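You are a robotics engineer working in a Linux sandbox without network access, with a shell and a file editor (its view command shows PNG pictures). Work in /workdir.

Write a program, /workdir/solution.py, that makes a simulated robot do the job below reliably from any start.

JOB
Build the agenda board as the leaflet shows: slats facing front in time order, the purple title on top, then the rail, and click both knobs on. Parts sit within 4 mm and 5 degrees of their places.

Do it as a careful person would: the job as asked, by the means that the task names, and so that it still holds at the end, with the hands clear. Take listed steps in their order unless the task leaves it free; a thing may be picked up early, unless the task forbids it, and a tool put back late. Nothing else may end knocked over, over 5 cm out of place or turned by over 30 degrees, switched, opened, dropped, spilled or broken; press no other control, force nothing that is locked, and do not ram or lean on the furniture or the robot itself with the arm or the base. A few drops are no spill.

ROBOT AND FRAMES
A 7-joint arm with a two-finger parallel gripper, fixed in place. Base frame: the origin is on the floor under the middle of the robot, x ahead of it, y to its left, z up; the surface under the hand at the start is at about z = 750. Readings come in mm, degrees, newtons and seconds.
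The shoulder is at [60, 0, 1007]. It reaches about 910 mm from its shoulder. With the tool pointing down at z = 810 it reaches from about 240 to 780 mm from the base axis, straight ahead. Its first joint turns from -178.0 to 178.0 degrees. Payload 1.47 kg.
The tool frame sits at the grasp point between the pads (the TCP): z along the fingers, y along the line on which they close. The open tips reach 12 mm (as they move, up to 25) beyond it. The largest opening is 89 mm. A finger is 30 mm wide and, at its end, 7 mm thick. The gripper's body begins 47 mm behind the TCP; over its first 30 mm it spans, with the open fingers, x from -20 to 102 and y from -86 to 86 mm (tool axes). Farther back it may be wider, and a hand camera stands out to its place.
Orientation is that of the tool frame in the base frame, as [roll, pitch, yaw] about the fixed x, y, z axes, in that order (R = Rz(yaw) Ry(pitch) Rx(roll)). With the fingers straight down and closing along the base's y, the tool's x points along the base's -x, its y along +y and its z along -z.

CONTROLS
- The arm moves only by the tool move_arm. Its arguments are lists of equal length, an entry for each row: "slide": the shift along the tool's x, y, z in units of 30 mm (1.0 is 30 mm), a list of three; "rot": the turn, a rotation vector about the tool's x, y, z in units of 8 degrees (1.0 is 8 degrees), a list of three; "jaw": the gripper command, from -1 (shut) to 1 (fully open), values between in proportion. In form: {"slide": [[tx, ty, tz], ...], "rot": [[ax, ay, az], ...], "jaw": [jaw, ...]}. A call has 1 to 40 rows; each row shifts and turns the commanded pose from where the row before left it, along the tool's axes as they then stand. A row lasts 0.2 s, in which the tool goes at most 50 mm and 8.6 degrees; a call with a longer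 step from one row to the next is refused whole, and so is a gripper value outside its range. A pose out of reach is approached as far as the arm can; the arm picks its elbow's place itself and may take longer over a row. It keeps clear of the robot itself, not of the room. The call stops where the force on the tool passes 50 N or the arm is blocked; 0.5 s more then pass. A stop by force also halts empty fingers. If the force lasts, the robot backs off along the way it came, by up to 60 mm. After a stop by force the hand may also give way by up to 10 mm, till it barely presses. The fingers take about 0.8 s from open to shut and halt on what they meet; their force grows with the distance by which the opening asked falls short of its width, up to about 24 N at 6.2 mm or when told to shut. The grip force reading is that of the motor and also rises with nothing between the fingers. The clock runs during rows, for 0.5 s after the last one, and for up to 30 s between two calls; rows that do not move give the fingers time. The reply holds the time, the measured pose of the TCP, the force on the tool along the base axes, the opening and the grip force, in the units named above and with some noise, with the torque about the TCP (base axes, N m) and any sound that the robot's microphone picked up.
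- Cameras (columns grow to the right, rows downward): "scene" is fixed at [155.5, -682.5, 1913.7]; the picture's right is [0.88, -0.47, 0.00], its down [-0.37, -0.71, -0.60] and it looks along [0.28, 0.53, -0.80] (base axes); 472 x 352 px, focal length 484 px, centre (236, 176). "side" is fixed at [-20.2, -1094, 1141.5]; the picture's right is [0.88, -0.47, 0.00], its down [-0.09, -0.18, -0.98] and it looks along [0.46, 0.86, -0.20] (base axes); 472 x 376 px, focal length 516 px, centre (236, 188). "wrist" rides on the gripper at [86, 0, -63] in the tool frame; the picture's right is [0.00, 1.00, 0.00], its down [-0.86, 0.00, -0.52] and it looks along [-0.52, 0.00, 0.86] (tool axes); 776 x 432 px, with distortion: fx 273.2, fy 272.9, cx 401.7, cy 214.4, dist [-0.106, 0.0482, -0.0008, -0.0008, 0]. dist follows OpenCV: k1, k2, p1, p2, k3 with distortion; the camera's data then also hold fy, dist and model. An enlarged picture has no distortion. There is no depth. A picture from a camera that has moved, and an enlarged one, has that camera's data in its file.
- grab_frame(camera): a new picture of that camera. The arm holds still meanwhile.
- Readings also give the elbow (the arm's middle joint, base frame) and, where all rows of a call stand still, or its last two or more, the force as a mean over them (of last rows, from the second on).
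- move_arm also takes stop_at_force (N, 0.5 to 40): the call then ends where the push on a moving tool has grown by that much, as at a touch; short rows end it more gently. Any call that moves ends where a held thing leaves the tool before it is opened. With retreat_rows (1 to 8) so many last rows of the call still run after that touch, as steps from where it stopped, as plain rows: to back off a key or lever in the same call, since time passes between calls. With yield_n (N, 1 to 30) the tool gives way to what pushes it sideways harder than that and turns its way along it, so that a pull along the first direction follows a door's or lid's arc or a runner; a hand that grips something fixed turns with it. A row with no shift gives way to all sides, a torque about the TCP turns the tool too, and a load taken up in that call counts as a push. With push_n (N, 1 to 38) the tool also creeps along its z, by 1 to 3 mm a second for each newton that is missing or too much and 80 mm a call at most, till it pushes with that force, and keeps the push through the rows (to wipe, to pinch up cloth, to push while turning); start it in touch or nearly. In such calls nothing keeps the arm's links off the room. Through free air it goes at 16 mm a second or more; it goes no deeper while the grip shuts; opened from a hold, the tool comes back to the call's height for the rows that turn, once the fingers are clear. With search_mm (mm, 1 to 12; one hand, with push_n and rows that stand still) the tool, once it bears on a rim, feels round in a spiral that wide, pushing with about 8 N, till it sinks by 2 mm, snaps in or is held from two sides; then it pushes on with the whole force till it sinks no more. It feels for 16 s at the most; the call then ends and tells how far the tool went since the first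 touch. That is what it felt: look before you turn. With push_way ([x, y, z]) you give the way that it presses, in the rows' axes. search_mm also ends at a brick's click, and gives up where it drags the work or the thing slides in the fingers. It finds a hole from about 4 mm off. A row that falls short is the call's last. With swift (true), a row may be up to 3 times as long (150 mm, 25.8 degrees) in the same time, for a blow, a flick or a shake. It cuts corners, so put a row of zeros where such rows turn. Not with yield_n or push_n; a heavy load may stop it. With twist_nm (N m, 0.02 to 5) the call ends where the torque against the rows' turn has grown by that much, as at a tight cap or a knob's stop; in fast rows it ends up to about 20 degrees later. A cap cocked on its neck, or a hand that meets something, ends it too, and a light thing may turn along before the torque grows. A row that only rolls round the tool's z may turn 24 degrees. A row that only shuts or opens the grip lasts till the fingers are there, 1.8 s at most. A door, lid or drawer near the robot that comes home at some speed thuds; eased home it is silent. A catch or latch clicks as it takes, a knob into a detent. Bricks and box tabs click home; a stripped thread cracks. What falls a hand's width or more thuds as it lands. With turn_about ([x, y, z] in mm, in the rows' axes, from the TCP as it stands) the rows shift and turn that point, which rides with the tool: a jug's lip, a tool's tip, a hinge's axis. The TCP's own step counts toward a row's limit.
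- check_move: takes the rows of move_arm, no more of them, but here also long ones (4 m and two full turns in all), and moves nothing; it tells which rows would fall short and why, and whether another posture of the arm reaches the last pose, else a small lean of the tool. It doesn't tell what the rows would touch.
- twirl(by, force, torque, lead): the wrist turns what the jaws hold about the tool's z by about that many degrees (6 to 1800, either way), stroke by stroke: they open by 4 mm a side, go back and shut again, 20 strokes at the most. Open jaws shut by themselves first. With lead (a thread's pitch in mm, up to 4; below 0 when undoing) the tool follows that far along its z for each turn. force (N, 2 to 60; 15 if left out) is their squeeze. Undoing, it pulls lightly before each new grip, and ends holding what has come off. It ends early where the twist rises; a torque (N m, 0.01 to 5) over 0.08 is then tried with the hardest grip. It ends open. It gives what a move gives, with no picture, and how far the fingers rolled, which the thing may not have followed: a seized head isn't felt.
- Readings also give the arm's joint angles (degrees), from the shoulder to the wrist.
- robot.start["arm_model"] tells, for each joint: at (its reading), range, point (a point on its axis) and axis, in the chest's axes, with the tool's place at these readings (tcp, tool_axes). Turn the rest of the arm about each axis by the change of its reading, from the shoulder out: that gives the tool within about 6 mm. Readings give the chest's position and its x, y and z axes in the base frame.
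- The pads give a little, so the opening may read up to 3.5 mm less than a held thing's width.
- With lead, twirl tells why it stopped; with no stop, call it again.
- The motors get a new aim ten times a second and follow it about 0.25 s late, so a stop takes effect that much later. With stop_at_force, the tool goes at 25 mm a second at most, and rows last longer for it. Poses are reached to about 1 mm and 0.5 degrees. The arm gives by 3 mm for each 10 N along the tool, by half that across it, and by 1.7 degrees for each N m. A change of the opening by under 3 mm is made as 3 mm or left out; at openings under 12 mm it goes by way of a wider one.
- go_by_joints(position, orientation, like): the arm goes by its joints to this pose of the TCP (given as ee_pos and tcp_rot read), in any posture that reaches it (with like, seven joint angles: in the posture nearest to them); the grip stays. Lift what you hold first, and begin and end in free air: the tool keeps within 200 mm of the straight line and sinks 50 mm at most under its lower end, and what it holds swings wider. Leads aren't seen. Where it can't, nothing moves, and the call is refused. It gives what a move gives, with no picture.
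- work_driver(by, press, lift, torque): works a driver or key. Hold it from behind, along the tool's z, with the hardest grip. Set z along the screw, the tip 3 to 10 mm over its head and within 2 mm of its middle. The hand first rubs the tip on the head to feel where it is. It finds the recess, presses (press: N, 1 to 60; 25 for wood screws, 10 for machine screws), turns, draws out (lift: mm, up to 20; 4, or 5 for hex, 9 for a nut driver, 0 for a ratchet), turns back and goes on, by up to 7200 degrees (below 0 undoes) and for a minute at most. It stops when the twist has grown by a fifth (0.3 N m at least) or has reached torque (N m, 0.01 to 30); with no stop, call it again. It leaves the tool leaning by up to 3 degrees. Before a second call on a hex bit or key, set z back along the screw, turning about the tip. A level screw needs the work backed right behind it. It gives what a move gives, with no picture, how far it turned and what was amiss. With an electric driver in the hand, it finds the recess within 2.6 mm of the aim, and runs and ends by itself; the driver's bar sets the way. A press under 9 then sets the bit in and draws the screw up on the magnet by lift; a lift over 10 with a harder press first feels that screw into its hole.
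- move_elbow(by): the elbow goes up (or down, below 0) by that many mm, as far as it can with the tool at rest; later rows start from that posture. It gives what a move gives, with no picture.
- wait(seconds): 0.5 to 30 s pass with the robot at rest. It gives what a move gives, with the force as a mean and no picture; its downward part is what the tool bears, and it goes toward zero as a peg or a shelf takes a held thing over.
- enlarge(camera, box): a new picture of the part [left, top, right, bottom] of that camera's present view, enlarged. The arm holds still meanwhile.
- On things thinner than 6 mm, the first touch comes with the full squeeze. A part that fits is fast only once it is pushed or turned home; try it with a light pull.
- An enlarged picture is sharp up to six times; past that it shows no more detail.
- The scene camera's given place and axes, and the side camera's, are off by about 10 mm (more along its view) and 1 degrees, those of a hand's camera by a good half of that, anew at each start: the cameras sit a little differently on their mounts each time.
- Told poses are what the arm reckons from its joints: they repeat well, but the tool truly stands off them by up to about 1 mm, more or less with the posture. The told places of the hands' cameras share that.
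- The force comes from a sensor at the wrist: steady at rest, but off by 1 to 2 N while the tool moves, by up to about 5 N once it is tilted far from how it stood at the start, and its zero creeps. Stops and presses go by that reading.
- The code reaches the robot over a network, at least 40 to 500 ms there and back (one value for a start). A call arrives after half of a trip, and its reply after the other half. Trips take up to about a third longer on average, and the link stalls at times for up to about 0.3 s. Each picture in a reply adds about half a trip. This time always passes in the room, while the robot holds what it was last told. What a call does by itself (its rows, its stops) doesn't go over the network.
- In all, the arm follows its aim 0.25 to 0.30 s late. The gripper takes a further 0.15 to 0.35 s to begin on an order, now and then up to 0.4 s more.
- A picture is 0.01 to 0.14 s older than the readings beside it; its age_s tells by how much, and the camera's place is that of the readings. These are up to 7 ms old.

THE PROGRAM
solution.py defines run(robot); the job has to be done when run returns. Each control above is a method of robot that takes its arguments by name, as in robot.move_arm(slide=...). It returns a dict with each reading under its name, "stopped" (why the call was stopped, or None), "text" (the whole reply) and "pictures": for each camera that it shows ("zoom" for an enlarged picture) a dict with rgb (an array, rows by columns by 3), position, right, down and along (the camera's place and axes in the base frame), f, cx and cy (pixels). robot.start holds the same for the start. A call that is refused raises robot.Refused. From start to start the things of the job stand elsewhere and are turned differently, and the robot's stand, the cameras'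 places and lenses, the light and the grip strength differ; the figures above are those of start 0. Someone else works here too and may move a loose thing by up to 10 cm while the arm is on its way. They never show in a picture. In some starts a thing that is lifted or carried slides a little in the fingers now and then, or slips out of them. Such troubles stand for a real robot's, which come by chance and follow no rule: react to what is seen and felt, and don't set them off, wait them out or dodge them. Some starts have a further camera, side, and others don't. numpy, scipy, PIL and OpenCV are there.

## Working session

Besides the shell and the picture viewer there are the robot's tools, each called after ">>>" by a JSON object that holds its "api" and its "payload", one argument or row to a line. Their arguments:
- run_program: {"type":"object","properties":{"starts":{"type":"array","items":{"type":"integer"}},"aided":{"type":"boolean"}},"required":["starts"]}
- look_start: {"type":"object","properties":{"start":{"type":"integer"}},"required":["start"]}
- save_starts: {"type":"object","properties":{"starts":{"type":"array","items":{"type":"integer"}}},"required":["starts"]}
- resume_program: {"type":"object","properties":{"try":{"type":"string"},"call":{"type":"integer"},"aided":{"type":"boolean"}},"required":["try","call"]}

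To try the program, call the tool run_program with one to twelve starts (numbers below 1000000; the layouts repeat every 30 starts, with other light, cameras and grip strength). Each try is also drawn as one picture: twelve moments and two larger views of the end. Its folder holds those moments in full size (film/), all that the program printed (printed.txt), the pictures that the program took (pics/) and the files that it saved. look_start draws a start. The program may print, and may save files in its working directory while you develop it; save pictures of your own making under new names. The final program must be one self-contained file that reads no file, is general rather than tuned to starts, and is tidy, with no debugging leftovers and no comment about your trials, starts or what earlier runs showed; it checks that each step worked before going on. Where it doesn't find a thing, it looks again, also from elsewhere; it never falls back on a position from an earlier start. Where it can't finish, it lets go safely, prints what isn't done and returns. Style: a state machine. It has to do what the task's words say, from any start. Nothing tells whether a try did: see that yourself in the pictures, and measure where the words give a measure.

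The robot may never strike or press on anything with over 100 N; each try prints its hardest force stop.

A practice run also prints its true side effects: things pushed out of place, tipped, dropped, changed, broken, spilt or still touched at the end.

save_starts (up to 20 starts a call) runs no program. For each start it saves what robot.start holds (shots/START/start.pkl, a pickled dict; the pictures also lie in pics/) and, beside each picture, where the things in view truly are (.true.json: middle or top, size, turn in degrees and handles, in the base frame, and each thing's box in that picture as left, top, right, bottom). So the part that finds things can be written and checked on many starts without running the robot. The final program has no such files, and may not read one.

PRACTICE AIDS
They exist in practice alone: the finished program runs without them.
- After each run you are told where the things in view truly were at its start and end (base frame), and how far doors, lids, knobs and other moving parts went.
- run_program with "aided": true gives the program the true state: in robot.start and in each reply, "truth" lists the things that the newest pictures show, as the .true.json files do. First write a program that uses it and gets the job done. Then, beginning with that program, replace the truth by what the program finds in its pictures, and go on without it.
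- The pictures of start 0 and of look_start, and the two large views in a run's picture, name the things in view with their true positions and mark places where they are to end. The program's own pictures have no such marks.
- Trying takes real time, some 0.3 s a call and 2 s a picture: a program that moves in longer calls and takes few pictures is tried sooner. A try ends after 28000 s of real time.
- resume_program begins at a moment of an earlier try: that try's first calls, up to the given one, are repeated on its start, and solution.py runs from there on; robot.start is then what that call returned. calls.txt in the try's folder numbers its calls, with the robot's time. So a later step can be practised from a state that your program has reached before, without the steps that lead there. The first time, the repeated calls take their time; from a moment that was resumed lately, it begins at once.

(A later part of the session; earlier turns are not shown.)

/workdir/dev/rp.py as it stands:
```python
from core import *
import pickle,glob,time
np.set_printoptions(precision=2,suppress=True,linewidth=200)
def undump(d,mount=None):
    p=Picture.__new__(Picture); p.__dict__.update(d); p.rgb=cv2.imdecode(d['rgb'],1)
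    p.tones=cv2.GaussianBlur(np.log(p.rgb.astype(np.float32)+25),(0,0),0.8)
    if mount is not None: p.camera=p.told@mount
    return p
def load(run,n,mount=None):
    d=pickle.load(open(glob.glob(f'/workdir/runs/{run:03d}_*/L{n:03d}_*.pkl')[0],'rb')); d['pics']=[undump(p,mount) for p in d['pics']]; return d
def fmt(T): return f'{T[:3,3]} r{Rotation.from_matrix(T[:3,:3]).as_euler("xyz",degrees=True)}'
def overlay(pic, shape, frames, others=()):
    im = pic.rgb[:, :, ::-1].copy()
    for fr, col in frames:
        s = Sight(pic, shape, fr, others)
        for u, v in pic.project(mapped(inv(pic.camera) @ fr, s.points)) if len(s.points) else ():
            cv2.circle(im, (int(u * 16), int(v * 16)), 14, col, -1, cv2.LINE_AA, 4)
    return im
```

```bash
cd /workdir; awk '/== FIND rail/{f=1} f' runs/048_start198/log.txt | cut -c1-190 | head -150
```

```text
== FIND rail call 283 real 367
  route [array([ 556.,  134., 1035.])] 0.0s
   #284 523.3 move1  [555.6, 134.1, 1035.1] [-179.9, -33.7, 15.0] F[0.1, -0.2, -0.4] w88.8 j[-27, -19, 41, 134, 25, 29, -18] e[25, 57, 1297]  
   #285 enlarge [149, 9, 341, 305] (436, 776, 3) f379.4
   #286 enlarge [232, 80, 407, 305] (436, 776, 3) f504.6
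  L106_PLINTH sup 0.97 d [-0.12 -0.03  0.1 ] r [-0.    0.01 -0.06] at [615.69 260.5  750.1 ] r[ -0.     0.01 -11.83] 0.1s
  L107_POST sup 0.88 d [-0.35  0.46 -0.  ] r [-0.03 -0.04 -0.13] at [719.73 238.48 757.5 ] r[ -0.03  -0.04 168.1 ] 0.2s
  L108_POST sup 0.80 d [ 0.74 -0.27  0.  ] r [ 0.   -0.    0.15] at [512.73 281.72 757.5 ] r[  0.    -0.   -11.62] 0.2s
  route [array([ 382.,  -57., 1038.])] 0.0s
   #287 526.9 move7  [380.7, -56.2, 1036.3] [-179.8, -30.3, -9.9] F[0.5, 0.2, -0.7] w88.8 j[-19, -57, 7, 159, 11, 47, -9] e[-144, 77, 1210]  
   #288 enlarge [287, 82, 508, 226] (436, 776, 3) f798.5
  L109_RAIL sup 0.45 d [-0.45  1.97  0.09] r [-0.02 -0.01 -0.11] at [500.65 -79.53 764.09] r[ -0.02  -0.01 106.17] 0.6s
== PLAN rail call 288 real 372
  grasp [30.    0.   18.62] r[180. -20.   0.] lean 0.0 direct True
== PICK rail call 288 real 372
   #289 529.8 move1  [381.6, -55.8, 1036.7] [180.0, -30.2, -10.1] F[0.1, 0.0, -0.3] w39.6 j[-19, -57, 8, 159, 11, 48, -8] e[-142, 78, 1211]  
  route [array([ 509., -108.,  815.])] 0.0s
   #290 532.7 move10  [509.2, -108.3, 814.6] [-179.9, -20.1, -74.0] F[0.1, 0.2, -0.4] w39.6 j[-55, 14, 46, 134, -51, 38, 106] e[154, -66, 1282]  
   #291 enlarge [323, 72, 452, 315] (436, 776, 3) f476.3
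  L110_RAIL sup 0.55 d [ 4.47 -0.61 -0.05] r [-0.    0.01  0.73] at [501.31 -83.99 764.04] r[  0.02   0.02 -73.1 ] 0.2s
   #292 535.5 move8 4 [510.2, -113.3, 782.6] [-179.8, -20.1, -73.4] F[0.4, -0.1, -0.2] w39.6 j[-51, 20, 42, 133, -59, 36, 112] e[174, -86, 1268]  
   #293 537.0 move1  [510.2, -113.2, 782.7] [-179.8, -20.1, -73.5] F[0.5, -0.2, 0.1] w22.1 j[-51, 20, 42, 133, -59, 36, 112] e[174, -86, 1268]  
   #294 539.2 move7 12 [510.3, -112.8, 815.1] [179.9, -20.1, -73.2] F[0.2, 0.2, -1.4] w22.1 j[-54, 14, 45, 134, -50, 38, 104] e[154, -66, 1282]  
== GAUGE rail call 294 real 379
   #295 enlarge [319, 52, 449, 160] (436, 776, 3) f1042.9
   #296 enlarge [319, 44, 449, 356] (436, 776, 3) f366.9
  L111_RAIL sup 0.47 d [ 0.57  0.34 -0.32] r [-0.    2.13  0.05] at [501.2  -85.02 795.63] r[ -0.14  -2.11 -73.23] 0.3s
  L112_RAIL sup 0.46 d [-0.64  0.15 -0.68] r [-0.    3.9  -0.01] at [501.19 -84.44 795.07] r[ -0.14  -3.88 -73.17] 0.6s
  L113_RAIL sup 0.48 d [ 0.55  0.31 -0.01] r [-0.    0.56  0.04] at [501.35 -85.37 796.74] r[ -0.16  -0.62 -73.24] 0.3s
   #297 542.0 move1  [510.1, -113.3, 819.6] [179.9, -20.1, -73.3] F[0.3, 0.0, -1.6] w22.1 j[-54, 14, 46, 134, -49, 38, 103] e[151, -62, 1283]  
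== CARRY rail call 297 real 384
  route [array([ 640.,  227., 1001.])] 0.0s
   #298 545.0 move11  [641.3, 226.9, 1001.2] [179.8, -18.1, -12.0] F[0.2, -0.3, -1.3] w22.1 j[-23, 32, 63, 90, -45, 66, 61] e[239, -26, 1244]  
   ?? text out of reach, approached as far as the arm can: row 1
   #299 546.8 move0  [640.9, 227.7, 1001.2] [179.9, -18.2, -11.6] F[0.5, -0.1, -1.1] w22.1 j[16, 18, 10, 93, -17, 56, 45] e[193, 48, 1269]  
== INSERT rail call 299 real 389
   #300 enlarge [282, 44, 436, 173] (436, 776, 3) f868.3
   #301 enlarge [320, 34, 449, 361] (436, 776, 3) f349.5
  L114_RAIL sup 0.51 d [ 1.52  1.43 -0.18] r [-0.01  0.86  0.11] at [612.45 231.33 982.54] r[ -0.07  -1.05 -11.73] 0.5s
  L115_RAIL sup 0.64 d [-10.     0.88  -5.75] r [-0.01  2.8   0.04] at [602.12 233.98 987.48] r[ -0.07  -2.99 -11.66] 0.9s
  L116_RAIL sup 0.52 d [ 1.43  1.61 -0.32] r [-0.01  2.49  0.12] at [612.41 231.37 983.36] r[ -0.16  -0.62 -11.74] 0.4s
  L117_POST sup 0.98 d [ 0.5  -1.07  0.5 ] r [0.   0.01 0.01] at [720.05 237.82 758.  ] r[ -0.    -0.01 168.24] 0.0s
   #302 552.0 move9 4 [656.0, 251.8, 990.4] [179.9, -15.4, -11.8] F[0.2, -0.2, -1.3] w22.1 j[17, 25, 11, 84, -16, 60, 45] e[221, 61, 1250]  
   #303 553.1 move2  [656.1, 253.2, 990.1] [179.9, -15.4, -11.8] F[0.5, -0.3, -1.4] w22.1 j[18, 26, 11, 84, -16, 60, 46] e[222, 61, 1249]  
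   #304 554.9 move5 5 [655.5, 253.8, 974.0] [179.9, -15.5, -11.8] F[0.4, -0.2, 0.3] w22.1 j[18, 26, 11, 86, -17, 58, 46] e[223, 62, 1248]  stopped in row 5: the force on the tool changed by 
   #305 556.1 move2 9 [656.0, 254.1, 973.3] [-179.8, -15.6, -11.8] F[-0.1, -0.3, 7.5] w22.1 j[18, 26, 11, 86, -17, 57, 46] e[223, 62, 1248]  
== RELEASE rail call 305 real 401
   #306 enlarge [321, 62, 450, 186] (436, 776, 3) f919.6
   #307 enlarge [321, 53, 453, 366] (436, 776, 3) f366.0
  L118_RAIL sup 0.55 d [ 1.39 -2.06 -0.61] r [-0.    2.23 -0.15] at [619.14 262.26 960.21] r[  0.3   -2.62 -11.6 ] 0.3s
  L119_RAIL sup 0.62 d [ 1.59 -2.01 -3.89] r [ 0.   -0.81 -0.18] at [618.87 262.23 965.55] r[  0.31   0.42 -11.56] 0.5s
  L120_RAIL sup 0.35 d [0.37 0.07 0.04] r [ 0.   -0.3   0.09] at [625.76 260.43 957.76] r[  0.24   4.7  -11.75] 0.3s
   #308 560.3 move1  [656.4, 254.4, 973.8] [-179.8, -15.9, -11.8] F[0.4, 0.0, -0.4] w39.6 j[18, 26, 11, 86, -17, 57, 46] e[222, 62, 1249] thud 
   #309 561.5 move2  [654.8, 253.7, 999.6] [179.9, -15.2, -11.7] F[0.4, 0.1, -0.7] w39.6 j[18, 25, 11, 82, -16, 62, 45] e[220, 62, 1250]  
== CHECK rail call 309 real 410
   #310 563.2 move1  [654.9, 253.3, 1000.7] [179.9, -15.3, -11.7] F[0.5, -0.1, -0.3] w88.8 j[18, 25, 11, 82, -16, 62, 45] e[220, 61, 1250]  
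  route [array([ 560.,  169., 1037.])] 0.0s
   #311 565.2 move6  [559.6, 168.9, 1035.6] [179.9, -31.4, 18.4] F[0.5, -0.1, -0.3] w88.8 j[10, -11, 8, 130, 2, 30, -2] e[54, 7, 1305]  
   #312 enlarge [160, 0, 416, 347] (436, 776, 3) f323.9
   #313 enlarge [254, 76, 438, 302] (436, 776, 3) f504.8
  L121_PLINTH sup 0.95 d [-0.09  0.13 -0.03] r [-0.    0.    0.03] at [615.76 260.65 749.97] r[  0.     0.   -11.75] 0.1s
  L122_RAIL sup 0.44 d [-2.15 -0.3  -0.01] r [-0.   -0.    3.23] at [613.65 260.64 955.49] r[-0.   -0.   -8.54] 0.3s
  route [array([ 591.,  171., 1057.])] 0.0s
   #314 567.5 move3  [591.4, 172.1, 1056.9] [-180.0, -11.4, 17.7] F[0.7, 0.1, 0.3] w88.8 j[10, 6, 9, 98, -1, 64, 1] e[141, 22, 1292]  
   #315 enlarge [188, 0, 404, 317] (436, 776, 3) f355.1
   #316 enlarge [256, 2, 436, 246] (436, 776, 3) f462.4
  L123_PLINTH sup 1.00 d [-0.01  0.1   0.02] r [-0.01  0.   -0.05] at [615.82 260.6  750.02] r[ -0.01   0.   -11.82] 0.1s
  L124_RAIL sup 0.50 d [-1.62 -3.16 -0.04] r [-0.01  0.    3.34] at [613.59 257.73 955.46] r[-0.01  0.01 -8.44] 0.3s
  route [array([ 529.,  208., 1031.])] 0.0s
   #317 570.4 move5  [529.1, 207.6, 1029.7] [179.5, -42.3, 24.4] F[0.7, -0.1, -0.4] w88.8 j[15, -16, 9, 142, 8, 11, -6] e[27, 0, 1303]  
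   #318 enlarge [222, 12, 498, 337] (436, 776, 3) f346.5
   #319 enlarge [286, 113, 480, 327] (436, 776, 3) f538.8
  L125_PLINTH sup 0.99 d [-0.04 -0.33 -0.31] r [-0.    0.    0.06] at [615.71 260.18 749.69] r[ -0.     0.   -11.72] 0.1s
  L126_RAIL sup 0.56 d [-2.25 -0.27 -0.06] r [ 0.01  0.01 -0.  ] at [613.56 260.7  955.44] r[  0.01   0.01 -11.78] 0.2s
== FIND knob call 319 real 419
  route [array([ 791., -189., 1038.])] 0.0s
   #320 575.2 move12  [790.8, -188.0, 1038.6] [179.8, -30.3, -14.3] F[0.6, -0.2, -0.3] w88.8 j[-8, 36, -10, 67, 8, 47, -4] e[271, -38, 1214]  
   #321 enlarge [332, 118, 461, 190] (436, 776, 3) f1614.3
  L127_KNOB sup 0.00 d [0. 0. 0.] r [0. 0. 0.] at [ 910. -220.  750.] r[0. 0. 0.] 0.2s
  route [array([ 457.,  -10., 1038.])] 0.0s
   #322 579.2 move10  [458.2, -9.6, 1035.8] [-180.0, -30.2, -1.6] F[0.3, -0.2, -0.2] w88.8 j[1, -38, -2, 150, -3, 37, 2] e[-77, -4, 1271]  
   #323 enlarge [332, 118, 461, 190] (436, 776, 3) f1614.3
  L128_KNOB sup 0.75 d [ 0.43  4.68 -0.07] r [-0.01  0.01  0.  ] at [580.43  -8.32 749.93] r[-0.01  0.01 -0.  ] 0.2s
== PLAN knob call 323 real 424
   #324 grab_frame  (432, 776, 3) f273.2
  grasp [ 0.    0.   31.12] r[180. -20.   0.] lean 0.0 direct True
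== PICK knob call 324 real 426
   #325 583.2 move1  [458.2, -9.6, 1035.8] [-180.0, -30.2, -1.6] F[0.3, -0.3, -0.2] w41.5 j[1, -38, -2, 150, -3, 37, 2] e[-77, -4, 1271]  
  route [array([580.,  -8., 826.])] 0.0s
   #326 585.3 move7  [581.2, -8.9, 825.4] [179.9, -20.0, -15.0] F[0.1, -0.5, -0.5] w41.5 j[-5, 13, 3, 133, -21, 15, 33] e[179, -7, 1280]  
   #327 enlarge [325, 230, 454, 308] (436, 776, 3) f1489.0
  L129_KNOB sup 0.90 d [-0.71 -1.15 -0.05] r [ 0.03 -0.06  0.  ] at [579.46  -9.25 749.88] r[  0.02  -0.05 -15.  ] 0.2s
   #328 589.4 move10 4 [579.7, -8.4, 779.9] [179.8, -20.0, -15.0] F[0.4, -0.3, -0.2] w41.5 j[-1, 20, -2, 133, -28, 8, 39] e[211, -4, 1264]  
   #329 591.5 move1  [579.8, -8.5, 778.8] [179.8, -20.0, -14.9] F[0.5, -0.2, -0.2] w24.5 j[0, 20, -2, 133, -28, 8, 39] e[211, -4, 1263]  
   #330 594.2 move10 12 [579.0, -8.7, 823.8] [179.8, -20.1, -14.9] F[0.4, -0.4, -0.7] w24.5 j[-4, 13, 3, 134, -22, 14, 33] e[179, -6, 1280]  
== GAUGE knob call 330 real 434
   #331 enlarge [322, 259, 452, 358] (436, 776, 3) f1142.5
  L130_KNOB sup 0.83 d [0.5  0.56 0.  ] r [ 0.06 -0.   -0.01] at [579.14  -9.79 794.88] r[ -0.11  -0.15 -14.91] 0.2s
== CARRY knob call 331 real 435
  route [array([ 646.,  195., 1012.]), array([ 696.,  244., 1012.])] 0.0s
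   #332 597.2 move8  [645.2, 195.7, 1009.0] [179.8, -19.6, -12.0] F[0.1, -0.4, -0.7] w24.5 j[11, 16, 12, 96, -18, 54, 43] e[184, 36, 1275]  
   #333 598.3 move2  [695.7, 245.3, 1010.4] [179.9, -19.8, -12.0] F[0.6, -0.2, 0.1] w24.5 j[16, 30, 12, 75, -21, 61, 46] e[240, 63, 1235]  
== INSERT knob call 333 real 438
   #334 enlarge [324, 195, 453, 357] (436, 776, 3) f711.7
  L131_KNOB sup 0.87 d [-0.11  0.04 -0.  ] r [0.01 0.   0.  ] at [695.72 244.19 981.81] r[ -0.06   0.09 -11.97] 0.1s
  L132_RAIL sup 0.71 d [-1.75 -4.44 -0.14] r [-0.    0.   -0.22] at [614.15 256.47 955.36] r[ -0.   0. -12.] 0.2s
  L133_POST sup 0.50 d [ 0.68  0.48 -0.  ] r [0. 0. 0.] at [718.52 234.92 757.36] r[ -0.    -0.   168.23] 0.1s
   #335 601.5 move8 4 [721.2, 235.0, 1003.7] [179.9, -19.7, -12.0] F[0.3, -0.1, -0.2] w24.5 j[15, 35, 11, 69, -20, 62, 43] e[259, 66, 1218]  
   #336 602.6 move2  [721.6, 236.0, 1004.7] [179.9, -19.7, -12.0] F[0.3, -0.3, -0.4] w24.5 j[16, 35, 11, 68, -20, 62, 43] e[260, 66, 1217]  
   #337 604.0 move4 5 [721.8, 235.8, 1002.6] [179.9, -19.7, -12.0] F[0.3, 0.1, 0.0] w24.5 j[16, 35, 11, 68, -20, 62, 43] e[260, 66, 1217]  stopped in row 4: the force on the tool changed by 
   #338 605.5 move3 9 [722.3, 235.9, 1002.6] [-180.0, -20.2, -12.0] F[0.3, 0.1, 0.4] w24.5 j[16, 35, 11, 69, -21, 61, 43] e[258, 66, 1219]  stopped in row 3: the force on the tool changed by
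   #339 606.6 move2  [723.2, 235.5, 1006.2] [179.7, -19.6, -11.9] F[0.3, -0.2, -0.5] w24.5 j[16, 36, 11, 67, -20, 63, 43] e[262, 67, 1215]  
   #340 608.1 move4 5 [724.5, 235.8, 1002.7] [179.9, -19.8, -12.0] F[0.3, -0.2, 0.5] w24.5 j[16, 36, 11, 68, -20, 62, 43] e[262, 67, 1215]  stopped in row 4: the force on the tool changed by
   #341 609.6 move3 9 [724.7, 235.6, 1002.4] [-179.8, -19.8, -12.1] F[0.4, -0.2, -0.6] w24.5 j[16, 35, 11, 68, -20, 62, 43] e[261, 67, 1216]  stopped in row 3: the force on the tool changed 
   #342 610.7 move2  [719.5, 236.2, 1006.3] [179.8, -19.7, -11.9] F[0.4, -0.3, -0.6] w24.5 j[16, 35, 11, 68, -20, 63, 43] e[258, 67, 1219]  
   #343 612.2 move4 5 [719.5, 236.5, 1002.4] [-180.0, -19.9, -12.1] F[0.4, -0.3, 0.7] w24.5 j[16, 34, 11, 70, -20, 62, 43] e[257, 66, 1220]  stopped in row 4: the force on the tool changed b
   #344 613.7 move3 9 [720.3, 236.6, 1002.7] [-179.7, -20.1, -12.2] F[0.3, -0.1, 0.2] w24.5 j[16, 34, 11, 70, -20, 61, 43] e[257, 66, 1221]  stopped in row 3: the force on the tool changed b
   #345 614.9 move2  [722.2, 238.0, 1006.7] [179.8, -19.9, -12.0] F[0.3, -0.2, -0.5] w24.5 j[16, 35, 11, 68, -20, 63, 43] e[260, 68, 1217]  
   #346 616.4 move4 5 [722.1, 237.9, 993.0] [180.0, -20.1, -12.1] F[0.5, -0.1, 4.2] w24.5 j[16, 35, 10, 70, -20, 60, 44] e[260, 68, 1217]  
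   #347 619.9 move12 19 [725.1, 239.3, 991.5] [-179.0, -21.4, -12.4] F[0.1, 0.0, 1.1] w24.5 j[16, 34, 10, 72, -20, 57, 44] e[257, 67, 1220] snap stopped in row 12: the force on the tool chan
== RELEASE knob call 347 real 457
   #348 621.4 move1  [725.0, 239.2, 990.6] [-179.1, -21.4, -12.4] F[0.4, -0.1, -0.2] w42.0 j[16, 34, 10, 72, -21, 57, 44] e[257, 67, 1220]  
   #349 622.7 move2  [724.2, 239.4, 1029.7] [-179.1, -21.4, -12.3] F[0.7, 0.0, -0.2] w42.0 j[17, 34, 10, 66, -20, 63, 43] e[255, 68, 1221]  
== CHECK knob call 349 real 459
   #350 624.2 move1  [724.3, 239.2, 1029.9] [-179.1, -21.4, -12.3] F[0.4, -0.2, -0.3] w88.8 j[17, 34, 10, 66, -20, 63, 43] e[255, 68, 1221]  
  route [array([ 666.,  150., 1038.])] 0.0s
   #351 626.1 move5  [666.0, 151.3, 1037.1] [179.9, -32.2, 13.6] F[0.3, 0.0, -0.3] w88.8 j[-2, 7, 16, 110, -5, 31, 4] e[148, 12, 1291]  
   #352 627.4 move3  [666.2, 151.6, 1036.9] [179.9, -32.2, 13.6] F[0.4, -0.2, -0.3] w88.8 j[-2, 8, 16, 110, -5, 31, 4] e[148, 12, 1291]  
   #353 628.4 move1  [666.6, 149.9, 1036.9] [-179.9, -30.3, 13.9] F[0.7, 0.0, -0.3] w88.8 j[-2, 8, 16, 108, -4, 34, 2] e[152, 12, 1290]  
   #354 enlarge [205, 109, 335, 203] (436, 776, 3) f1197.3
   #355 enlarge [228, 145, 398, 370] (436, 776, 3) f502.4
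  L134_PLINTH sup 0.96 d [-0.02 -0.43  0.74] r [-0.    0.01 -0.03] at [615.7  260.09 750.74] r[ -0.     0.01 -11.81] 0.1s
  L135_KNOB sup 0.86 d [-0.73  0.76 -0.65] r [-0.01 -0.01 -0.  ] at [724.39 238.61 962.85] r[  0.01  -0.01 168.23] 0.2s
== FIND knob call 355 real 463
  route [array([ 430., -150., 1038.])] 0.0s
   #356 632.8 move10  [431.1, -149.6, 1037.3] [179.8, -30.3, -21.8] F[0.4, -0.1, 0.0] w88.8 j[-19, -37, -2, 150, -3, 37, 2] e[-69, 43, 1272]  
   #357 enlarge [332, 119, 461, 191] (436, 776, 3) f1614.3
  L136_KNOB sup 0.74 d [-0.72  0.91 -0.07] r [0.01 0.01 0.  ] at [ 543.27 -195.09  749.93] r[0.01 0.01 0.  ] 0.2s
== PLAN knob call 357 real 466
   #358 grab_frame  (432, 776, 3) f273.2
  grasp [ 0.    0.   31.12] r[180. -20.   0.] lean 0.0 direct True
== PICK knob call 358 real 469
   #359 637.7 move1  [431.1, -149.5, 1037.1] [179.8, -30.3, -21.8] F[0.3, 0.0, 0.0] w42.0 j[-19, -37, -2, 150, -3, 37, 2] e[-69, 43, 1272]  
  route [array([ 543., -195.,  826.])] 0.0s
   #360 639.8 move7  [545.4, -194.8, 825.9] [-179.6, -20.1, -15.1] F[0.7, 0.2, 0.5] w42.0 j[-15, 14, -6, 134, 16, 13, -21] e[174, -36, 1280]  
   #361 enlarge [328, 231, 457, 310] (436, 776, 3) f1470.4
  L137_KNOB sup 0.86 d [-0.57  0.5  -0.16] r [-0.07 -0.01  0.  ] at [ 542.66 -195.51  749.77] r[  0.01  -0.05 -15.  ] 0.3s
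   #362 643.1 move10 4 [543.6, -194.9, 779.7] [-179.7, -20.1, -15.1] F[0.4, -0.1, 0.2] w42.0 j[-19, 20, -1, 134, 22, 6, -26] e[203, -50, 1263]  
   #363 645.2 move1  [543.7, -194.9, 779.9] [-179.7, -20.2, -15.1] F[0.3, 0.0, 0.2] w24.5 j[-19, 20, -1, 134, 22, 6, -26] e[203, -50, 1263]  
   #364 648.0 move10 12 [543.2, -194.9, 824.7] [-179.7, -20.2, -15.1] F[0.4, 0.2, -0.4] w24.5 j[-15, 13, -6, 134, 17, 13, -21] e[173, -36, 1280]  
```

```bash
cd /workdir; cat src/b_vision.py src/c_survey.py; cat dev/ov.py; sed -n 505,655p src/g_builder.py
```

```text
# -------------------------------------------------------------------------------- vision

class Picture:
    """A wrist camera picture. `mount` corrects the told camera pose; `hand` masks the fingers."""

    def __init__(self, data, mount, hand=()):
        self.rgb = np.ascontiguousarray(data["rgb"])
        self.told = np.eye(4)
        axes = np.column_stack([data["right"], data["down"], data["along"]])
        self.told[:3, :3] = Rotation.from_matrix(axes).as_matrix()
        self.told[:3, 3] = data["position"]
        self.camera = self.told @ mount
        self.focal = np.array([data["f"], data.get("fy", data["f"])])
        self.centre = np.array([data["cx"], data["cy"]]) - 0.5
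        self.distortion = data.get("dist")
        self.size = np.array(self.rgb.shape[1::-1])
        self.hand = list(hand)
        self.tones = cv2.GaussianBlur(np.log(self.rgb.astype(np.float32) + 25), (0, 0), 0.8)

    def project(self, points):
        """Pixels of points in the camera's frame; what is out of view lands outside."""
        plane = np.clip(points[..., :2] / np.maximum(points[..., 2:], 1e-3), -3, 3)
        if self.distortion is not None:
            k1, k2, p1, p2 = self.distortion[:4]
            x, y = plane[..., 0], plane[..., 1]
            r2 = x * x + y * y
            gain = 1 + k1 * r2 + k2 * r2 * r2
            plane = np.stack([x * gain + 2 * p1 * x * y + p2 * (r2 + 2 * x * x),
                              y * gain + 2 * p2 * x * y + p1 * (r2 + 2 * y * y)], axis=-1)
        return plane * self.focal + self.centre

    def inside(self, pixels, border=2.0):
        return ((pixels > border) & (pixels < self.size - 1 - border)).all(axis=-1)

    def covered(self, points, others=()):
        """Which base-frame points are behind the hand or behind other boxes."""
        return behind([*self.hand, *others], self.camera[:3, 3], points)

    def sample(self, image, points, others=()):
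        """The image's values at a grid of base-frame points, and where these are in view."""
        pixels = self.project(mapped(inv(self.camera), points)).astype(np.float32)
        seen = self.inside(pixels)
        seen[seen] = ~self.covered(points[seen], others)
        return cv2.remap(image, pixels[..., 0], pixels[..., 1], cv2.INTER_LINEAR), seen


def face_grid(frame, xs, ys, zs):
    """A two-dimensional grid of points on a face; one of the three ranges is a single value."""
    grid = np.stack(np.meshgrid(xs, ys, zs, indexing="ij"), axis=-1).squeeze()
    return mapped(frame, grid)


class Sight:
    """The edges of one shape that one picture should show when the shape is near `frame`."""

    def __init__(self, picture, shape, frame, others=()):
        self.picture = picture
        shown = shape.showing(mapped(inv(frame), picture.camera[:3, 3]))
        points = mapped(frame, shape.points[shown])
        pixels = picture.project(mapped(inv(picture.camera), points))
        shown[shown] = picture.inside(pixels, 4) & ~picture.covered(points, others)
        self.points, self.tangents = shape.points[shown], shape.tangents[shown]
        ways = np.abs(self.tangents).argmax(axis=1)
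        self.weights = 1 / np.sqrt(np.bincount(ways, minlength=3)[ways] + 4)
        size = shape.high - shape.low
        self.lengthwise = size[ways] > 2 * np.median(size)

    def pixels(self, relative):
        """Where the samples fall, the edges' normals there, and the pixels per mm."""
        points = mapped(relative, self.points)
        pixels = self.picture.project(points)
        along = self.picture.project(points + 0.01 * self.tangents @ relative[:3, :3].T) - pixels
        along /= norm(along, axis=1, keepdims=True) + 1e-12
        return pixels, along[:, ::-1] * (1, -1), self.picture.focal[0] / np.median(points[:, 2])

    def edges(self, relative, reach):
        """The picture's best edge within `reach` mm of each sample, and whether there is one."""
        pixels, normals, scale = self.pixels(relative)
        reach = np.clip(reach * scale, 2.5, 30)
        steps = np.arange(-reach - 1, reach + 1.01, 0.5)
        along = normals[:, ::-1] * (1, -1)
        grid = (pixels[:, None, None] + steps[:, None, None] * normals[:, None, None]
                + np.arange(-2, 3)[:, None] * along[:, None, None])
        profile = np.stack([map_coordinates(self.picture.tones[..., channel],
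                                            [grid[..., 1], grid[..., 0]], order=1, mode="nearest")
                            for channel in range(3)], axis=-1).mean(axis=2)
        slope = norm(profile[:, 2:] - profile[:, :-2], axis=-1)
        before, peak, after, steps = slope[:, :-2], slope[:, 1:-1], slope[:, 2:], steps[2:-2]
        merit = ((peak >= before) & (peak >= after)) * np.sqrt(peak) * np.exp(-(steps / reach) ** 2)
        best = np.arange(len(merit)), merit.argmax(axis=1)
        bend = np.minimum(before[best] - 2 * peak[best] + after[best], -1e-9)
        offsets = steps[best[1]] + np.clip(0.25 * (before[best] - after[best]) / bend, -0.5, 0.5)
        clear = (merit[best] > 0) & (peak[best] > 0.025)
        return pixels + offsets[:, None] * normals, normals, clear, scale

    def hits(self, relative):
        """Which samples lie on an edge of the picture."""
        found, normals, clear, scale = self.edges(relative, 1.2)
        misses = np.abs(((self.pixels(relative)[0] - found) * normals).sum(axis=1))
        return clear & (misses < max(1.2, 0.4 * scale))

    def contrast(self, relative, look):
        """How much the image `look` differs between the two sides of the edges."""
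        if len(self.points) < 12:
            return 0.0
        pixels, normals, scale = self.pixels(relative)
        first, second = [map_coordinates(look, (pixels + side * scale * normals).T[::-1], order=1)
                         for side in (2, -2)]
        return np.abs(first - second).mean()

    def darkness(self, relative, middle):
        """By how much a round shape with that middle is darker than most of what lies around it."""
        if len(self.points) < 12:
            return 0.0
        pixels, centre = self.pixels(relative)[0], self.picture.project(mapped(relative, middle))
        inside, outside = [map_coordinates(self.picture.tones.mean(axis=2),
                                           (centre + share * (pixels - centre)).T[::-1],
                                           order=1, mode="nearest") for share in (0.75, 1.35)]
        return np.median(outside - inside)

    def scores(self, relatives, step, tones):
        """How well each of many poses puts the samples on edges of `tones`, to `step` mm."""
        _, normals, scale = self.pixels(relatives[len(relatives) // 2])
        blur = max(1.0, 0.45 * step * scale)
        soft = cv2.GaussianBlur(tones, (0, 0), blur).reshape(*tones.shape[:2], -1)
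        dy, dx = np.gradient(soft * blur, axis=(0, 1))
        tensor = np.stack([dx * dx, 2 * dx * dy, dy * dy], axis=-1).sum(axis=2)
        keep = np.linspace(0, len(normals) - 1, min(160, len(normals))).astype(int)
        nx, ny = normals[keep].T
        across, lengthwise = np.c_[nx * nx, nx * ny, ny * ny], np.c_[ny * ny, -nx * ny, nx * nx]
        scores = []
        for batch in np.array_split(relatives, len(relatives) // 2000 + 1):
            points = self.points[keep] @ batch[:, :3, :3].transpose(0, 2, 1) + batch[:, None, :3, 3]
            pixels = self.picture.project(points)
            column, row = np.clip(np.rint(pixels), 0, self.picture.size - 1).astype(int).T
            local = tensor[row.T, column.T]
            strength = np.sqrt(np.maximum((local * (across - 2 * lengthwise)).sum(axis=-1), 0))
            scores.append(np.average(self.picture.inside(pixels) * strength / (strength + 0.04),
                                     axis=1, weights=self.weights[keep]))
        return np.concatenate(scores)


def support_of(sights, relatives):
    """From 0 to 1: how well the pictures confirm both the long edges and the ends."""
    if not sights:
        return 0.0
    hits = np.concatenate([sight.hits(relative) for sight, relative in zip(sights, relatives)])
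    lengthwise = np.concatenate([sight.lengthwise for sight in sights])
    sides, ends = [hits[group].mean() if group.sum() > 4 else hits.mean()
                   for group in (lengthwise, ~lengthwise)]
    return np.sqrt(sides * (0.1 + 0.9 * ends))


def refine(sights, relatives, sigma, start=None, reaches=(2.5, 1.5, 1.0, 0.6, 0.4)):
    """Robust least squares: the parameters for which `relatives(parameters)`, the poses of
    the sights' shapes in their cameras, fit the pictures. `sigma` is their prior spread."""
    sigma = np.maximum(sigma, 1e-6)
    values = np.zeros(len(sigma)) if start is None else np.array(start, float)
    free = np.flatnonzero(sigma > 1e-5)
    for reach in reaches:
        found = [sight.edges(relative, reach) for sight, relative in zip(sights, relatives(values))]

        def misses(trial):
            return np.concatenate([
                ((sight.picture.project(mapped(relative, sight.points)) - pixels) * normals)
                .sum(axis=1)[clear]
                for sight, relative, (pixels, normals, clear, _)
                in zip(sights, relatives(trial), found)])

        slack = np.concatenate([np.full(clear.sum(), max(0.6, 0.3 * reach * scale))
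                                for _, _, clear, scale in found])
        now = misses(values)
        slopes = np.column_stack([(misses(values + 0.01 * np.eye(len(values))[k]) - now) / 0.01
                                  for k in free])
        for _ in range(4):
            weights = 0.5 / (1 + (now / slack) ** 2) ** 2
            normal = slopes.T @ (slopes * weights[:, None]) + np.diag(sigma[free] ** -2)
            values[free] -= np.linalg.solve(
                normal, slopes.T @ (weights * now) + values[free] / sigma[free] ** 2)
            now = misses(values)
    return values


def likely_changes(sights, pivot, lever, span, tones, count):
    """Searches a grid of changes of pose for the best few that are far apart. Yields each with
    the grid's step; where the span is small, no change at all comes first."""
    squares = mapped(lever, sights[0].points) ** 2
    radii = np.sqrt(np.percentile(squares.sum(axis=1, keepdims=True) - squares, 80, axis=0))
    travel = np.array(span) * np.r_[1, 1, 1, np.radians(radii)]
    step = 1.2
    if travel.max() < 7:
        yield np.zeros(6), step
    while np.prod(2 * np.ceil(travel / step) + 1) > 16000:
        step *= 1.1
    changes = np.array(list(itertools.product(*[
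        np.linspace(-reach, reach, 2 * int(np.ceil(way / step)) + 1)
        for reach, way in zip(span, travel)])))
    trials = np.tile(np.eye(4), (len(changes), 1, 1))
    trials[:, :3, :3] = Rotation.from_rotvec(changes[:, 3:], degrees=True).as_matrix()
    trials[:, :3, 3] = changes[:, :3]
    scores = sum(sight.scores(inv(sight.picture.camera) @ pivot @ trials @ lever, step,
                              tones(sight.picture)) for sight in sights)
    for _ in range(count):
        if scores.max() >= 0:
            best = changes[scores.argmax()]
            scores[np.abs((changes - best) * travel / np.maximum(span, 1e-9)).max(axis=1) < 2.5 * step] = -1
            yield best, step


def locate(pictures, shape, guess, span, sigma, others=(), pivot=None, tones=None):
    """The shape's pose near `guess`, and the share of its edges that the pictures confirm.

    Both `span` (how far to search) and `sigma` (how freely to fit) give three shifts and three
    turns in the axes of `pivot`, by default the shape's own at its middle. `tones` may turn a
    picture into an image in which only this shape stands out."""
    if pivot is None:
        pivot = guess @ pose(shape.middle)
    lever = inv(pivot) @ guess

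    def sights_at(frame):
        sights = [Sight(picture, shape, frame, others) for picture in pictures]
        return [sight for sight in sights if len(sight.points) >= 12]

    def relatives(change):
        return [inv(sight.picture.camera) @ pivot @ nudge(change) @ lever for sight in sights]

    best, sights = (guess, 0.0), sights_at(guess)
    for values, step in sights and likely_changes(
            sights, pivot, lever, span, tones or (lambda picture: picture.tones), 1 if tones else 3):
        for reaches in ((1.5 * step, step, 1.0), (1.0, 0.6, 0.4)):
            sights = sights_at(pivot @ nudge(values) @ lever)
            if sights:
                values = refine(sights, relatives, sigma, values, reaches)
        support = support_of(sights, relatives(values))
        if support > best[1] + 0.03:
            best = pivot @ nudge(values) @ lever, support
        if support > 0.92:
            break
    return best


def calibrate(pictures, sightings, others):
    """From the plinth's poses as fitted in each picture: the correction of the camera's mount
    under which all pictures show one plinth, the pose of that, and its support. Each told pose
    may also stray a little on its own."""
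    plinth = mean_level(sightings)
    sigma = np.r_[6, 6, 6, 0.5, 0.5, 0.5, 8, 8, 0.4, 0.01, 0.01, 3,
                  np.tile([0.45, 0.45, 0.45, 0.15, 0.15, 0.15], len(pictures))]

    def relatives(values):
        return [inv(picture.told @ nudge(stray) @ nudge(values[:6])) @ plinth @ nudge(values[6:12])
                for picture, stray in zip(pictures, values[12:].reshape(-1, 6))]

    def corners(poses):
        return np.ravel([picture.project(mapped(relative, PLINTH.corners))
                         for picture, relative in zip(pictures, poses)])

    seen = corners([inv(picture.camera) @ at for picture, at in zip(pictures, sightings)])
    values = least_squares(lambda trial: np.r_[corners(relatives(trial)) - seen, trial / sigma],
                           np.zeros(len(sigma)), loss="soft_l1", x_scale=sigma).x
    for reaches in ((4, 3, 2), (1.5, 1.0, 0.6, 0.6)):
        sights = [Sight(picture, PLINTH, picture.camera @ relative, others)
                  for picture, relative in zip(pictures, relatives(values))]
        values = refine(sights, relatives, sigma, values, reaches)
    return nudge(values[:6]), plinth @ nudge(values[6:12]), support_of(sights, relatives(values))


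def print_marks(picture, frame, half_length, half_depth, heights):
    """How much each spot on the front face of the thing at `frame` stands out, and which show."""
    facing = unit(mapped(inv(frame), picture.camera[:3, 3]) + (0, half_depth, 0))[1] < -0.12
    grid = face_grid(frame, np.arange(-half_length, half_length, 0.4), [-half_depth],
                     np.arange(*heights, 0.4))
    tones, seen = picture.sample(picture.tones, grid)
    return norm(tones - cv2.blur(tones, (1, 25)), axis=-1), seen & facing


def print_contrast(picture, *face):
    """How strongly a front face is lettered; 0 if it doesn't show."""
    marks, seen = print_marks(picture, *face)
    return np.percentile(marks[seen], 90) if seen.mean() > 0.5 else 0.0


def print_pattern(picture, at):
< truncated lines 286-324 >
...amp(bright, -0.55, -0.95) * ramp(warm, 0.35, 0.15)
    return np.maximum(ramp(np.abs(warm), 0.1, 0.22), ramp(bright, -0.6, -0.9))


class Survey:
    """Plan views of the table from wide pictures, in which things are spotted by their look."""

    CELL = 3.0
    XS, YS = np.arange(220.0, 975.0, CELL), np.arange(-580.0, 860.0, CELL)

    def __init__(self, pictures, others=()):
        self.pictures, self.others = pictures, others
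        self.plan = functools.cache(self._plan)
        self.colours = [self._table_colour(picture) for picture in pictures]
        self.colour = np.mean(self.colours, axis=0)
        taken, known = self.plan("any", TABLE)
        self.bare = (taken < 0.5) & (known > 0)
        self.edge = self.YS[self.bare.sum(axis=0) * self.CELL > 110].max(initial=0.0)

    def _grid(self, z):
        return face_grid(np.eye(4), self.XS, self.YS, [z])

    def _table_colour(self, picture):
        """The commonest warm tint on the table's plane."""
        rgb, seen = picture.sample(picture.rgb, self._grid(TABLE)[::4, self.YS < 500][:, ::4])
        warm = np.log((rgb[seen, 0] + 8.0) / (rgb[seen, 2] + 8.0))
        return np.median(rgb[seen][warm >= np.percentile(warm, 40)], axis=0)

    def _plan(self, look, z):
        """How much each cell at that height has the look, and whether it was seen. A slat's
        colour counts in any picture, all else only where all that show the cell agree."""
        views = [picture.sample(look_of(picture.rgb, colour, look), self._grid(z), self.others)
                 for picture, colour in zip(self.pictures, self.colours)]
        looks, seen = map(np.array, zip(*views))
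        merged = (looks * seen).max(axis=0) if look in SLAT_HUES else np.where(seen, looks, 1).min(axis=0)
        return np.float32(merged * seen.any(axis=0)), np.float32(seen.any(axis=0))

    def spot(self, look, z, length, width, gap, rim, near=None):
        """Level poses on the table of patches of that look, height and size, the best first.
        From `gap` mm outside the patch, a rim has to look different. Patches count the more,
        the closer they are to the pose `near`."""
        alike, known = self.plan(look, z)
        other = known - (alike if look in SLAT_HUES else self.plan("any", z)[0])
        away = 0.0 if near is None else norm(self._grid(z)[..., :2] - near[:2, 3], axis=-1)
        likely = np.float32((self.YS < self.edge) / (1 + (away / 300) ** 2))
        layers = np.dstack([alike * likely, known, other])
        boxes = [tuple(2 * int((side / 2 + grown) / self.CELL) + 1 for side in (length, width))
                 for grown in (0, gap, gap + rim)]
        inner, between, outer = np.prod(boxes, axis=1)
        middle, apart = np.array(alike.shape) / 2, max(0.4 * length, 24)
        patches = []
        step = 180.0 if length == width else np.degrees(max(10.0, width / 3) / length)
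        for yaw in np.arange(0.0, 180.0, step):
            axes = level(yaw=yaw)[:2, :2]
            half = (middle @ np.abs(axes)).astype(int)
            warp = np.c_[axes, middle - axes @ half]
            turned = cv2.warpAffine(layers, warp[::-1], tuple(2 * half),
                                    flags=cv2.INTER_LINEAR | cv2.WARP_INVERSE_MAP)
            sums = [cv2.boxFilter(turned, -1, box, normalize=False) for box in boxes]
            inside, around = sums[0] / inner, (sums[2] - sums[1]) / (outer - between)
            scores = (inside[..., 0] / np.maximum(inside[..., 1], 0.8)
                      * (around[..., 2] / np.maximum(around[..., 1], 0.8)) ** 3)
            for _ in range(6):
                _, score, _, cell = cv2.minMaxLoc(scores)
                cv2.circle(scores, cell, int(apart / self.CELL), 0, -1)
                x, y = warp @ (*cell, 1) * self.CELL + (self.XS[0], self.YS[0])
                patches.append((score, level(x, y, TABLE, yaw)))
        distinct = []
        for score, at in sorted(patches, key=lambda patch: -patch[0]):
            if score > 0.06 and all(difference(at, other)[0] > apart for other in distinct):
                distinct.append(at)
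        return distinct

    def clearance(self, points):
        """How far the points are from whatever is not bare table."""
        bare = cv2.medianBlur(np.uint8(self.bare), 3)
        distances = cv2.distanceTransform(np.pad(bare, 1), cv2.DIST_L2, 3)[1:-1, 1:-1] * self.CELL
        cells = (points[..., :2] - (self.XS[0], self.YS[0])) / self.CELL
        return map_coordinates(distances, np.moveaxis(cells, -1, 0), order=1)

    def clutter(self, points):
        """Boxes for whatever stands around the points of a part, the part itself left out."""
        levels = np.array([10, 24, 40, 60, 80])
        solid = np.cumprod([self.plan("any", TABLE + z)[0][::3, ::3] > 0.5 for z in levels], axis=0)
        grid, heights = self._grid(TABLE)[::3, ::3], (solid.T * levels).max(axis=-1).T
        away = norm(grid[:, :, None, :2] - points[:, :2], axis=-1).min(axis=-1)
        chosen = (heights > 0) & (away > 16) & (away < 130)
        return np.array([pose(foot) @ box((-4, 4), (-4, 4), (0, height))
                         for foot, height in zip(grid[chosen], heights[chosen])]).reshape(-1, 4, 4)
# overlays of all pictures of given locate records: ov.py run:Lnnn ...
from rp import *
import core,sys
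ims=[]
for a in sys.argv[1:]:
    r,n=a.split(':'); f=glob.glob(f'/workdir/runs/{r}/L{int(n):03d}_*.pkl')[0]; d=pickle.load(open(f,'rb')); sh=getattr(core,d['shape'])
    for p in map(undump,d['pics']):
        im=overlay(p,sh,[(d['guess'],(0,0,255)),(d['at'],(0,255,0))],d['others'])
        cv2.putText(im,a+" %.2f"%d["sup"],(4,14),0,.5,(0,255,255)); ims.append(cv2.resize(im,(776,436)))
n=2 if len(ims)<=6 else 3
if n==3: ims=[cv2.resize(i,(517,290),interpolation=cv2.INTER_AREA) for i in ims]
while len(ims)%n: ims.append(ims[0]*0)
cv2.imwrite('../tmp/a.png',np.vstack([np.hstack(ims[i:i+n]) for i in range(0,len(ims),n)]))
        leads, loose = self.leads[name], self.loose[name]
        used = [self.plinth @ step.seat for step in self.steps if step.done and step.name == name]
        while leads and len(loose) < (self.needed(name) if name == "post" else 1):
            at = self.search(leads[0]) if name in self.astray else self.examine(leads[0])
            leads.pop(0)
            if at is not None and all(difference(at, other)[0] > 15 for other in loose + used):
                if self.kind is not KNOBS and self.offset(at) < 6:
                    return self.next_step()
                loose.append(at)
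        if not loose:
            if self.troubled is State.FIND:
                self.astray.add(name)
            raise Trouble(f"the {name} was not found")
        return State.PLAN

    # Moving a part

    def placing(self, grip, besides=None):
        """The part's pose in its place that suits the grasp best, and the strain there."""
        return easiest(self.kind, grip, self.seat, self.step.rise, self.obstacles(besides=besides))

    def prospects(self, besides=None):
        """Each grasp with the cost of bringing the part into its place from it, the cheapest
        first, and with whether that is done without grasping anew."""
        kind = self.kind
        costs = [self.placing(grip, besides)[1] for grip in kind.grasps]
        detour = REGRASP_COST + min(grip.cost + cost for grip, cost in zip(kind.grasps, costs))
        return sorted(((grip.cost + min(cost, detour), grip, cost < detour) for grip, cost
                       in itertools.zip_longest(kind.grasps + kind.fetching, costs, fillvalue=np.inf)),
                      key=lambda prospect: prospect[0])

    def clutter_around(self, at):
        """Boxes for what stands around the step's part, unless a holder gives it room."""
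        if self.kind is not KNOBS and self.step.name not in self.astray:
            return NOTHING
        view = Survey([*self.plan_view.pictures, self.arm.wide_picture()], self.built(self.plinth))
        return view.clutter(mapped(at, self.kind.shape.points[::3]))

    def best_move(self, at, prospects, clutter=NOTHING, least=np.inf):
        """The least cost of taking the step's part from that pose, and the move; None for the
        move if none costs less than `least`."""
        kind, obstacles, best = self.kind, self.obstacles(besides=at), None
        for onward, grip, direct in prospects:
            if onward + 0.5 < least:
                source, cost = easiest(kind, grip, grip.tipped(at), kind.lift, obstacles, clutter,
                                       self.failures)
                if onward + cost < least:
                    least = onward + cost
                    best = Move(grip, source @ inv(grip.tipped(UPRIGHT)), direct, clutter)
        return least, best

    def plan(self):
        """Chooses the part and the grasp, and whether it has to be grasped anew on the way. A
        fallen part is drawn into the open if no grasp gets at it, or after two have failed."""
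        _, self.move = min((self.best_move(at, self.prospects(at), self.clutter_around(at))
                            for at in self.loose[self.step.name]), key=lambda option: option[0])
        if self.move is None or (abs(self.move.source[2, 2]) < 0.7 and len(self.failures) % 3 == 2):
            return State.DRAG
        return State.PICK

    def touches(self, at, obstacles):
        """Tool poses with the shut fingertips as deep as they may get on the part's top, each with
        a cost for being off its middle or across it."""
        shape, centre = self.kind.shape, self.kind.shape.centre(at)
        top = raised(centre, max(shape.heights(at)[1] - 6, TABLE) - centre[2, 3])
        length = (shape.high - shape.low).max()
        spots = [(0, 0, 0), (0.35 * length, 0, 0), (-0.35 * length, 0, 0)]
        if self.kind is SLATS:
            spots += [(0, 5, 0), (0, -5, 0)]
        for spot, turn, tilt in itertools.product(spots, range(0, 360, 30), (-20, 5, 25, 45)):
            tool = aimed((0, 0, 0), bearing(centre[:3, 0]) + turn, tilt)
            touch = pose(mapped(top, spot) - lowest_tip(tool)) @ tool
            if strain(touch[None], 0, obstacles) < np.inf:
                yield norm(spot) / 70 + abs(toward(turn)[1]), touch

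    def best_drag(self, at):
        """The tool pose that touches the part, and the shift after which it is best grasped. What
        lies on a holder is drawn lengthwise from its middle if it can be, so that it neither
        catches nor tips. A rail that stands on its edge is drawn crosswise, so that it falls flat."""
        shape, prospects, clutter = self.kind.shape, self.prospects(at), self.clutter_around(at)
        obstacles, centre, bottom = self.obstacles(besides=at), shape.centre(at), shape.heights(at)[0]
        touches, propped = list(self.touches(at, obstacles)), bottom > TABLE + 4
        care, turns, after = 60.0 if propped else 1.0, range(0, 360, 30), at
        if self.kind is RAILS and at[2, 2] < 0.7:
            turns, after = (60, 90, 120, 240, 270, 300), raised(centre, bottom - centre[2, 3])
        best, least = (None, None), np.inf
        for distance, turn in itertools.product((65, 120, 40, 15), turns):
            way = np.array([pose(share * distance * centre[:3, :3] @ toward(turn))
                            for share in (0, 0.25, 0.5, 0.75, 1)])
            swept, end = way[1:, None] @ at @ shape.boxes, (way[-1] @ centre)[:3, 3]
            if gaps(swept, obstacles).min() < -2 or not (propped or self.plan_view.clearance(end[None]) > 5):
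                continue
            cost = (3 * abs(np.log(distance / 65)) + care * abs(toward(turn)[1])
                    + repetition(way[-1] @ at, self.failures) + 5 - gaps(swept, clutter, 5.0).min())
            cost += self.best_move(way[-1] @ after, prospects, clutter, least - cost)[0]
            for awkward, touch in touches:
                if cost + care * awkward < least:
                    total = cost + care * awkward + strain(way @ touch, 0, obstacles, clutter)
                    if total < least:
                        best, least = (touch, way[-1]), total
        return best

    def drag(self):
        """Draws a part into the open, with the shut fingertips on its top."""
        arm, name = self.arm, self.step.name
        at = self.loose[name][0] if self.move is None else self.move.source
        self.move, (touch, shift) = None, self.best_drag(at)
        self.failures.append(at if touch is None else shift @ at)
        if touch is None:
            raise Trouble(f"the {name} or its place is out of reach")
        arm.set_opening(0)
        self.travel(raised(touch, 36))
        self.clear_height = arm.aim[2, 3]
        if arm.slide(raised(touch, -14), step=3, stop_at_force=3):
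            raise Trouble(f"the {name} is no longer there")
        arm.wipe(shift)
        arm.rise_to(self.clear_height)
        self.left_at[name], self.loose[name] = shift @ at, []
        self.astray.add(name)
        self.setbacks += 1
        return self.next_try(survey=True)

    def pick(self):
        """Makes sure from close by that the part is still there, grips it and lifts it."""
        arm, kind, name, move, grip = self.arm, self.kind, self.step.name, self.move, self.move.grasp
        goal, hand = grip.tipped(move.source) @ grip.frame, [*HAND_BODY, *finger_boxes(grip.opening)]
        lift = max(headroom(goal @ hand, move.clutter, kind.lift),
                   headroom(move.source @ kind.shape.boxes, self.things(besides=move.source), kind.lift))
        arm.set_opening(grip.opening)
        if arm.elbow_drift > 20 and gaps(arm_boxes(goal[None]), self.things(), 60.0)[0] < 60:
            arm.unfold(arm.aim)
        self.travel(within_reach(withdrawn(goal, max(grip.hover, lift))), move.source @ kind.shape.boxes)
        self.clear_height = arm.aim[2, 3]
        source = self.measure(arm.close_picture(self.in_front(move.source), 10), move.source)
        if source is None:
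            raise Trouble(f"the {name} is no longer there")
        move.source, goal = source, grip.tipped(source) @ grip.frame
        unhindered = arm.slide(withdrawn(goal, grip.hover - 2), goal, step=5, stop_at_force=4)
        if difference(arm.tool, goal)[0] > (7 if unhindered else 3):
            raise Trouble(f"the hand did not get to the {name}")
        if grip.feel and not arm.slide(raised(goal, -grip.feel), step=1.5, stop_at_force=3):
            arm.slide(raised(arm.aim, 1.5))
        unladen = arm.load
        arm.set_opening(0)
        if not grip.width - 3.5 < arm.width < grip.width + 1.5:
            raise Trouble(f"the fingers missed the {name}")
        error = inv(arm.tool) @ goal
        self.held = pose(error[:3, 3] * (1, 0, 1), turn_of(error) * (0, 1, 0)) @ inv(grip.frame)
        self.loose[name] = [at for at in self.loose[name] if difference(at, source)[0] > 12]
        lifted = arm.slide(raised(arm.aim, lift), step=5, stop_at_force=12)
        if not (lifted and arm.load - unladen < GREATEST_WEIGHT) and not self.slipped_out():
```

```bash
cd /workdir/dev; timeout 100 python3 ov.py 048_start198:109 048_start198:110 048_start198:122 048_start198:124 048_start198:126 048_start198:132; ls ../runs/048_start198 | head -20
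```

```text
L001_PLINTH.jpg
L001_PLINTH.pkl
L002_PLINTH.jpg
L002_PLINTH.pkl
L003_PLINTH.jpg
L003_PLINTH.pkl
L004_PLINTH.jpg
L004_PLINTH.pkl
L005_PLINTH.jpg
L005_PLINTH.pkl
L006_PLINTH.jpg
L006_PLINTH.pkl
L007_PLINTH.jpg
L007_PLINTH.pkl
L008_PLINTH.jpg
L008_PLINTH.pkl
L009_POST.jpg
L009_POST.pkl
L010_POST.jpg
L010_POST.pkl
```

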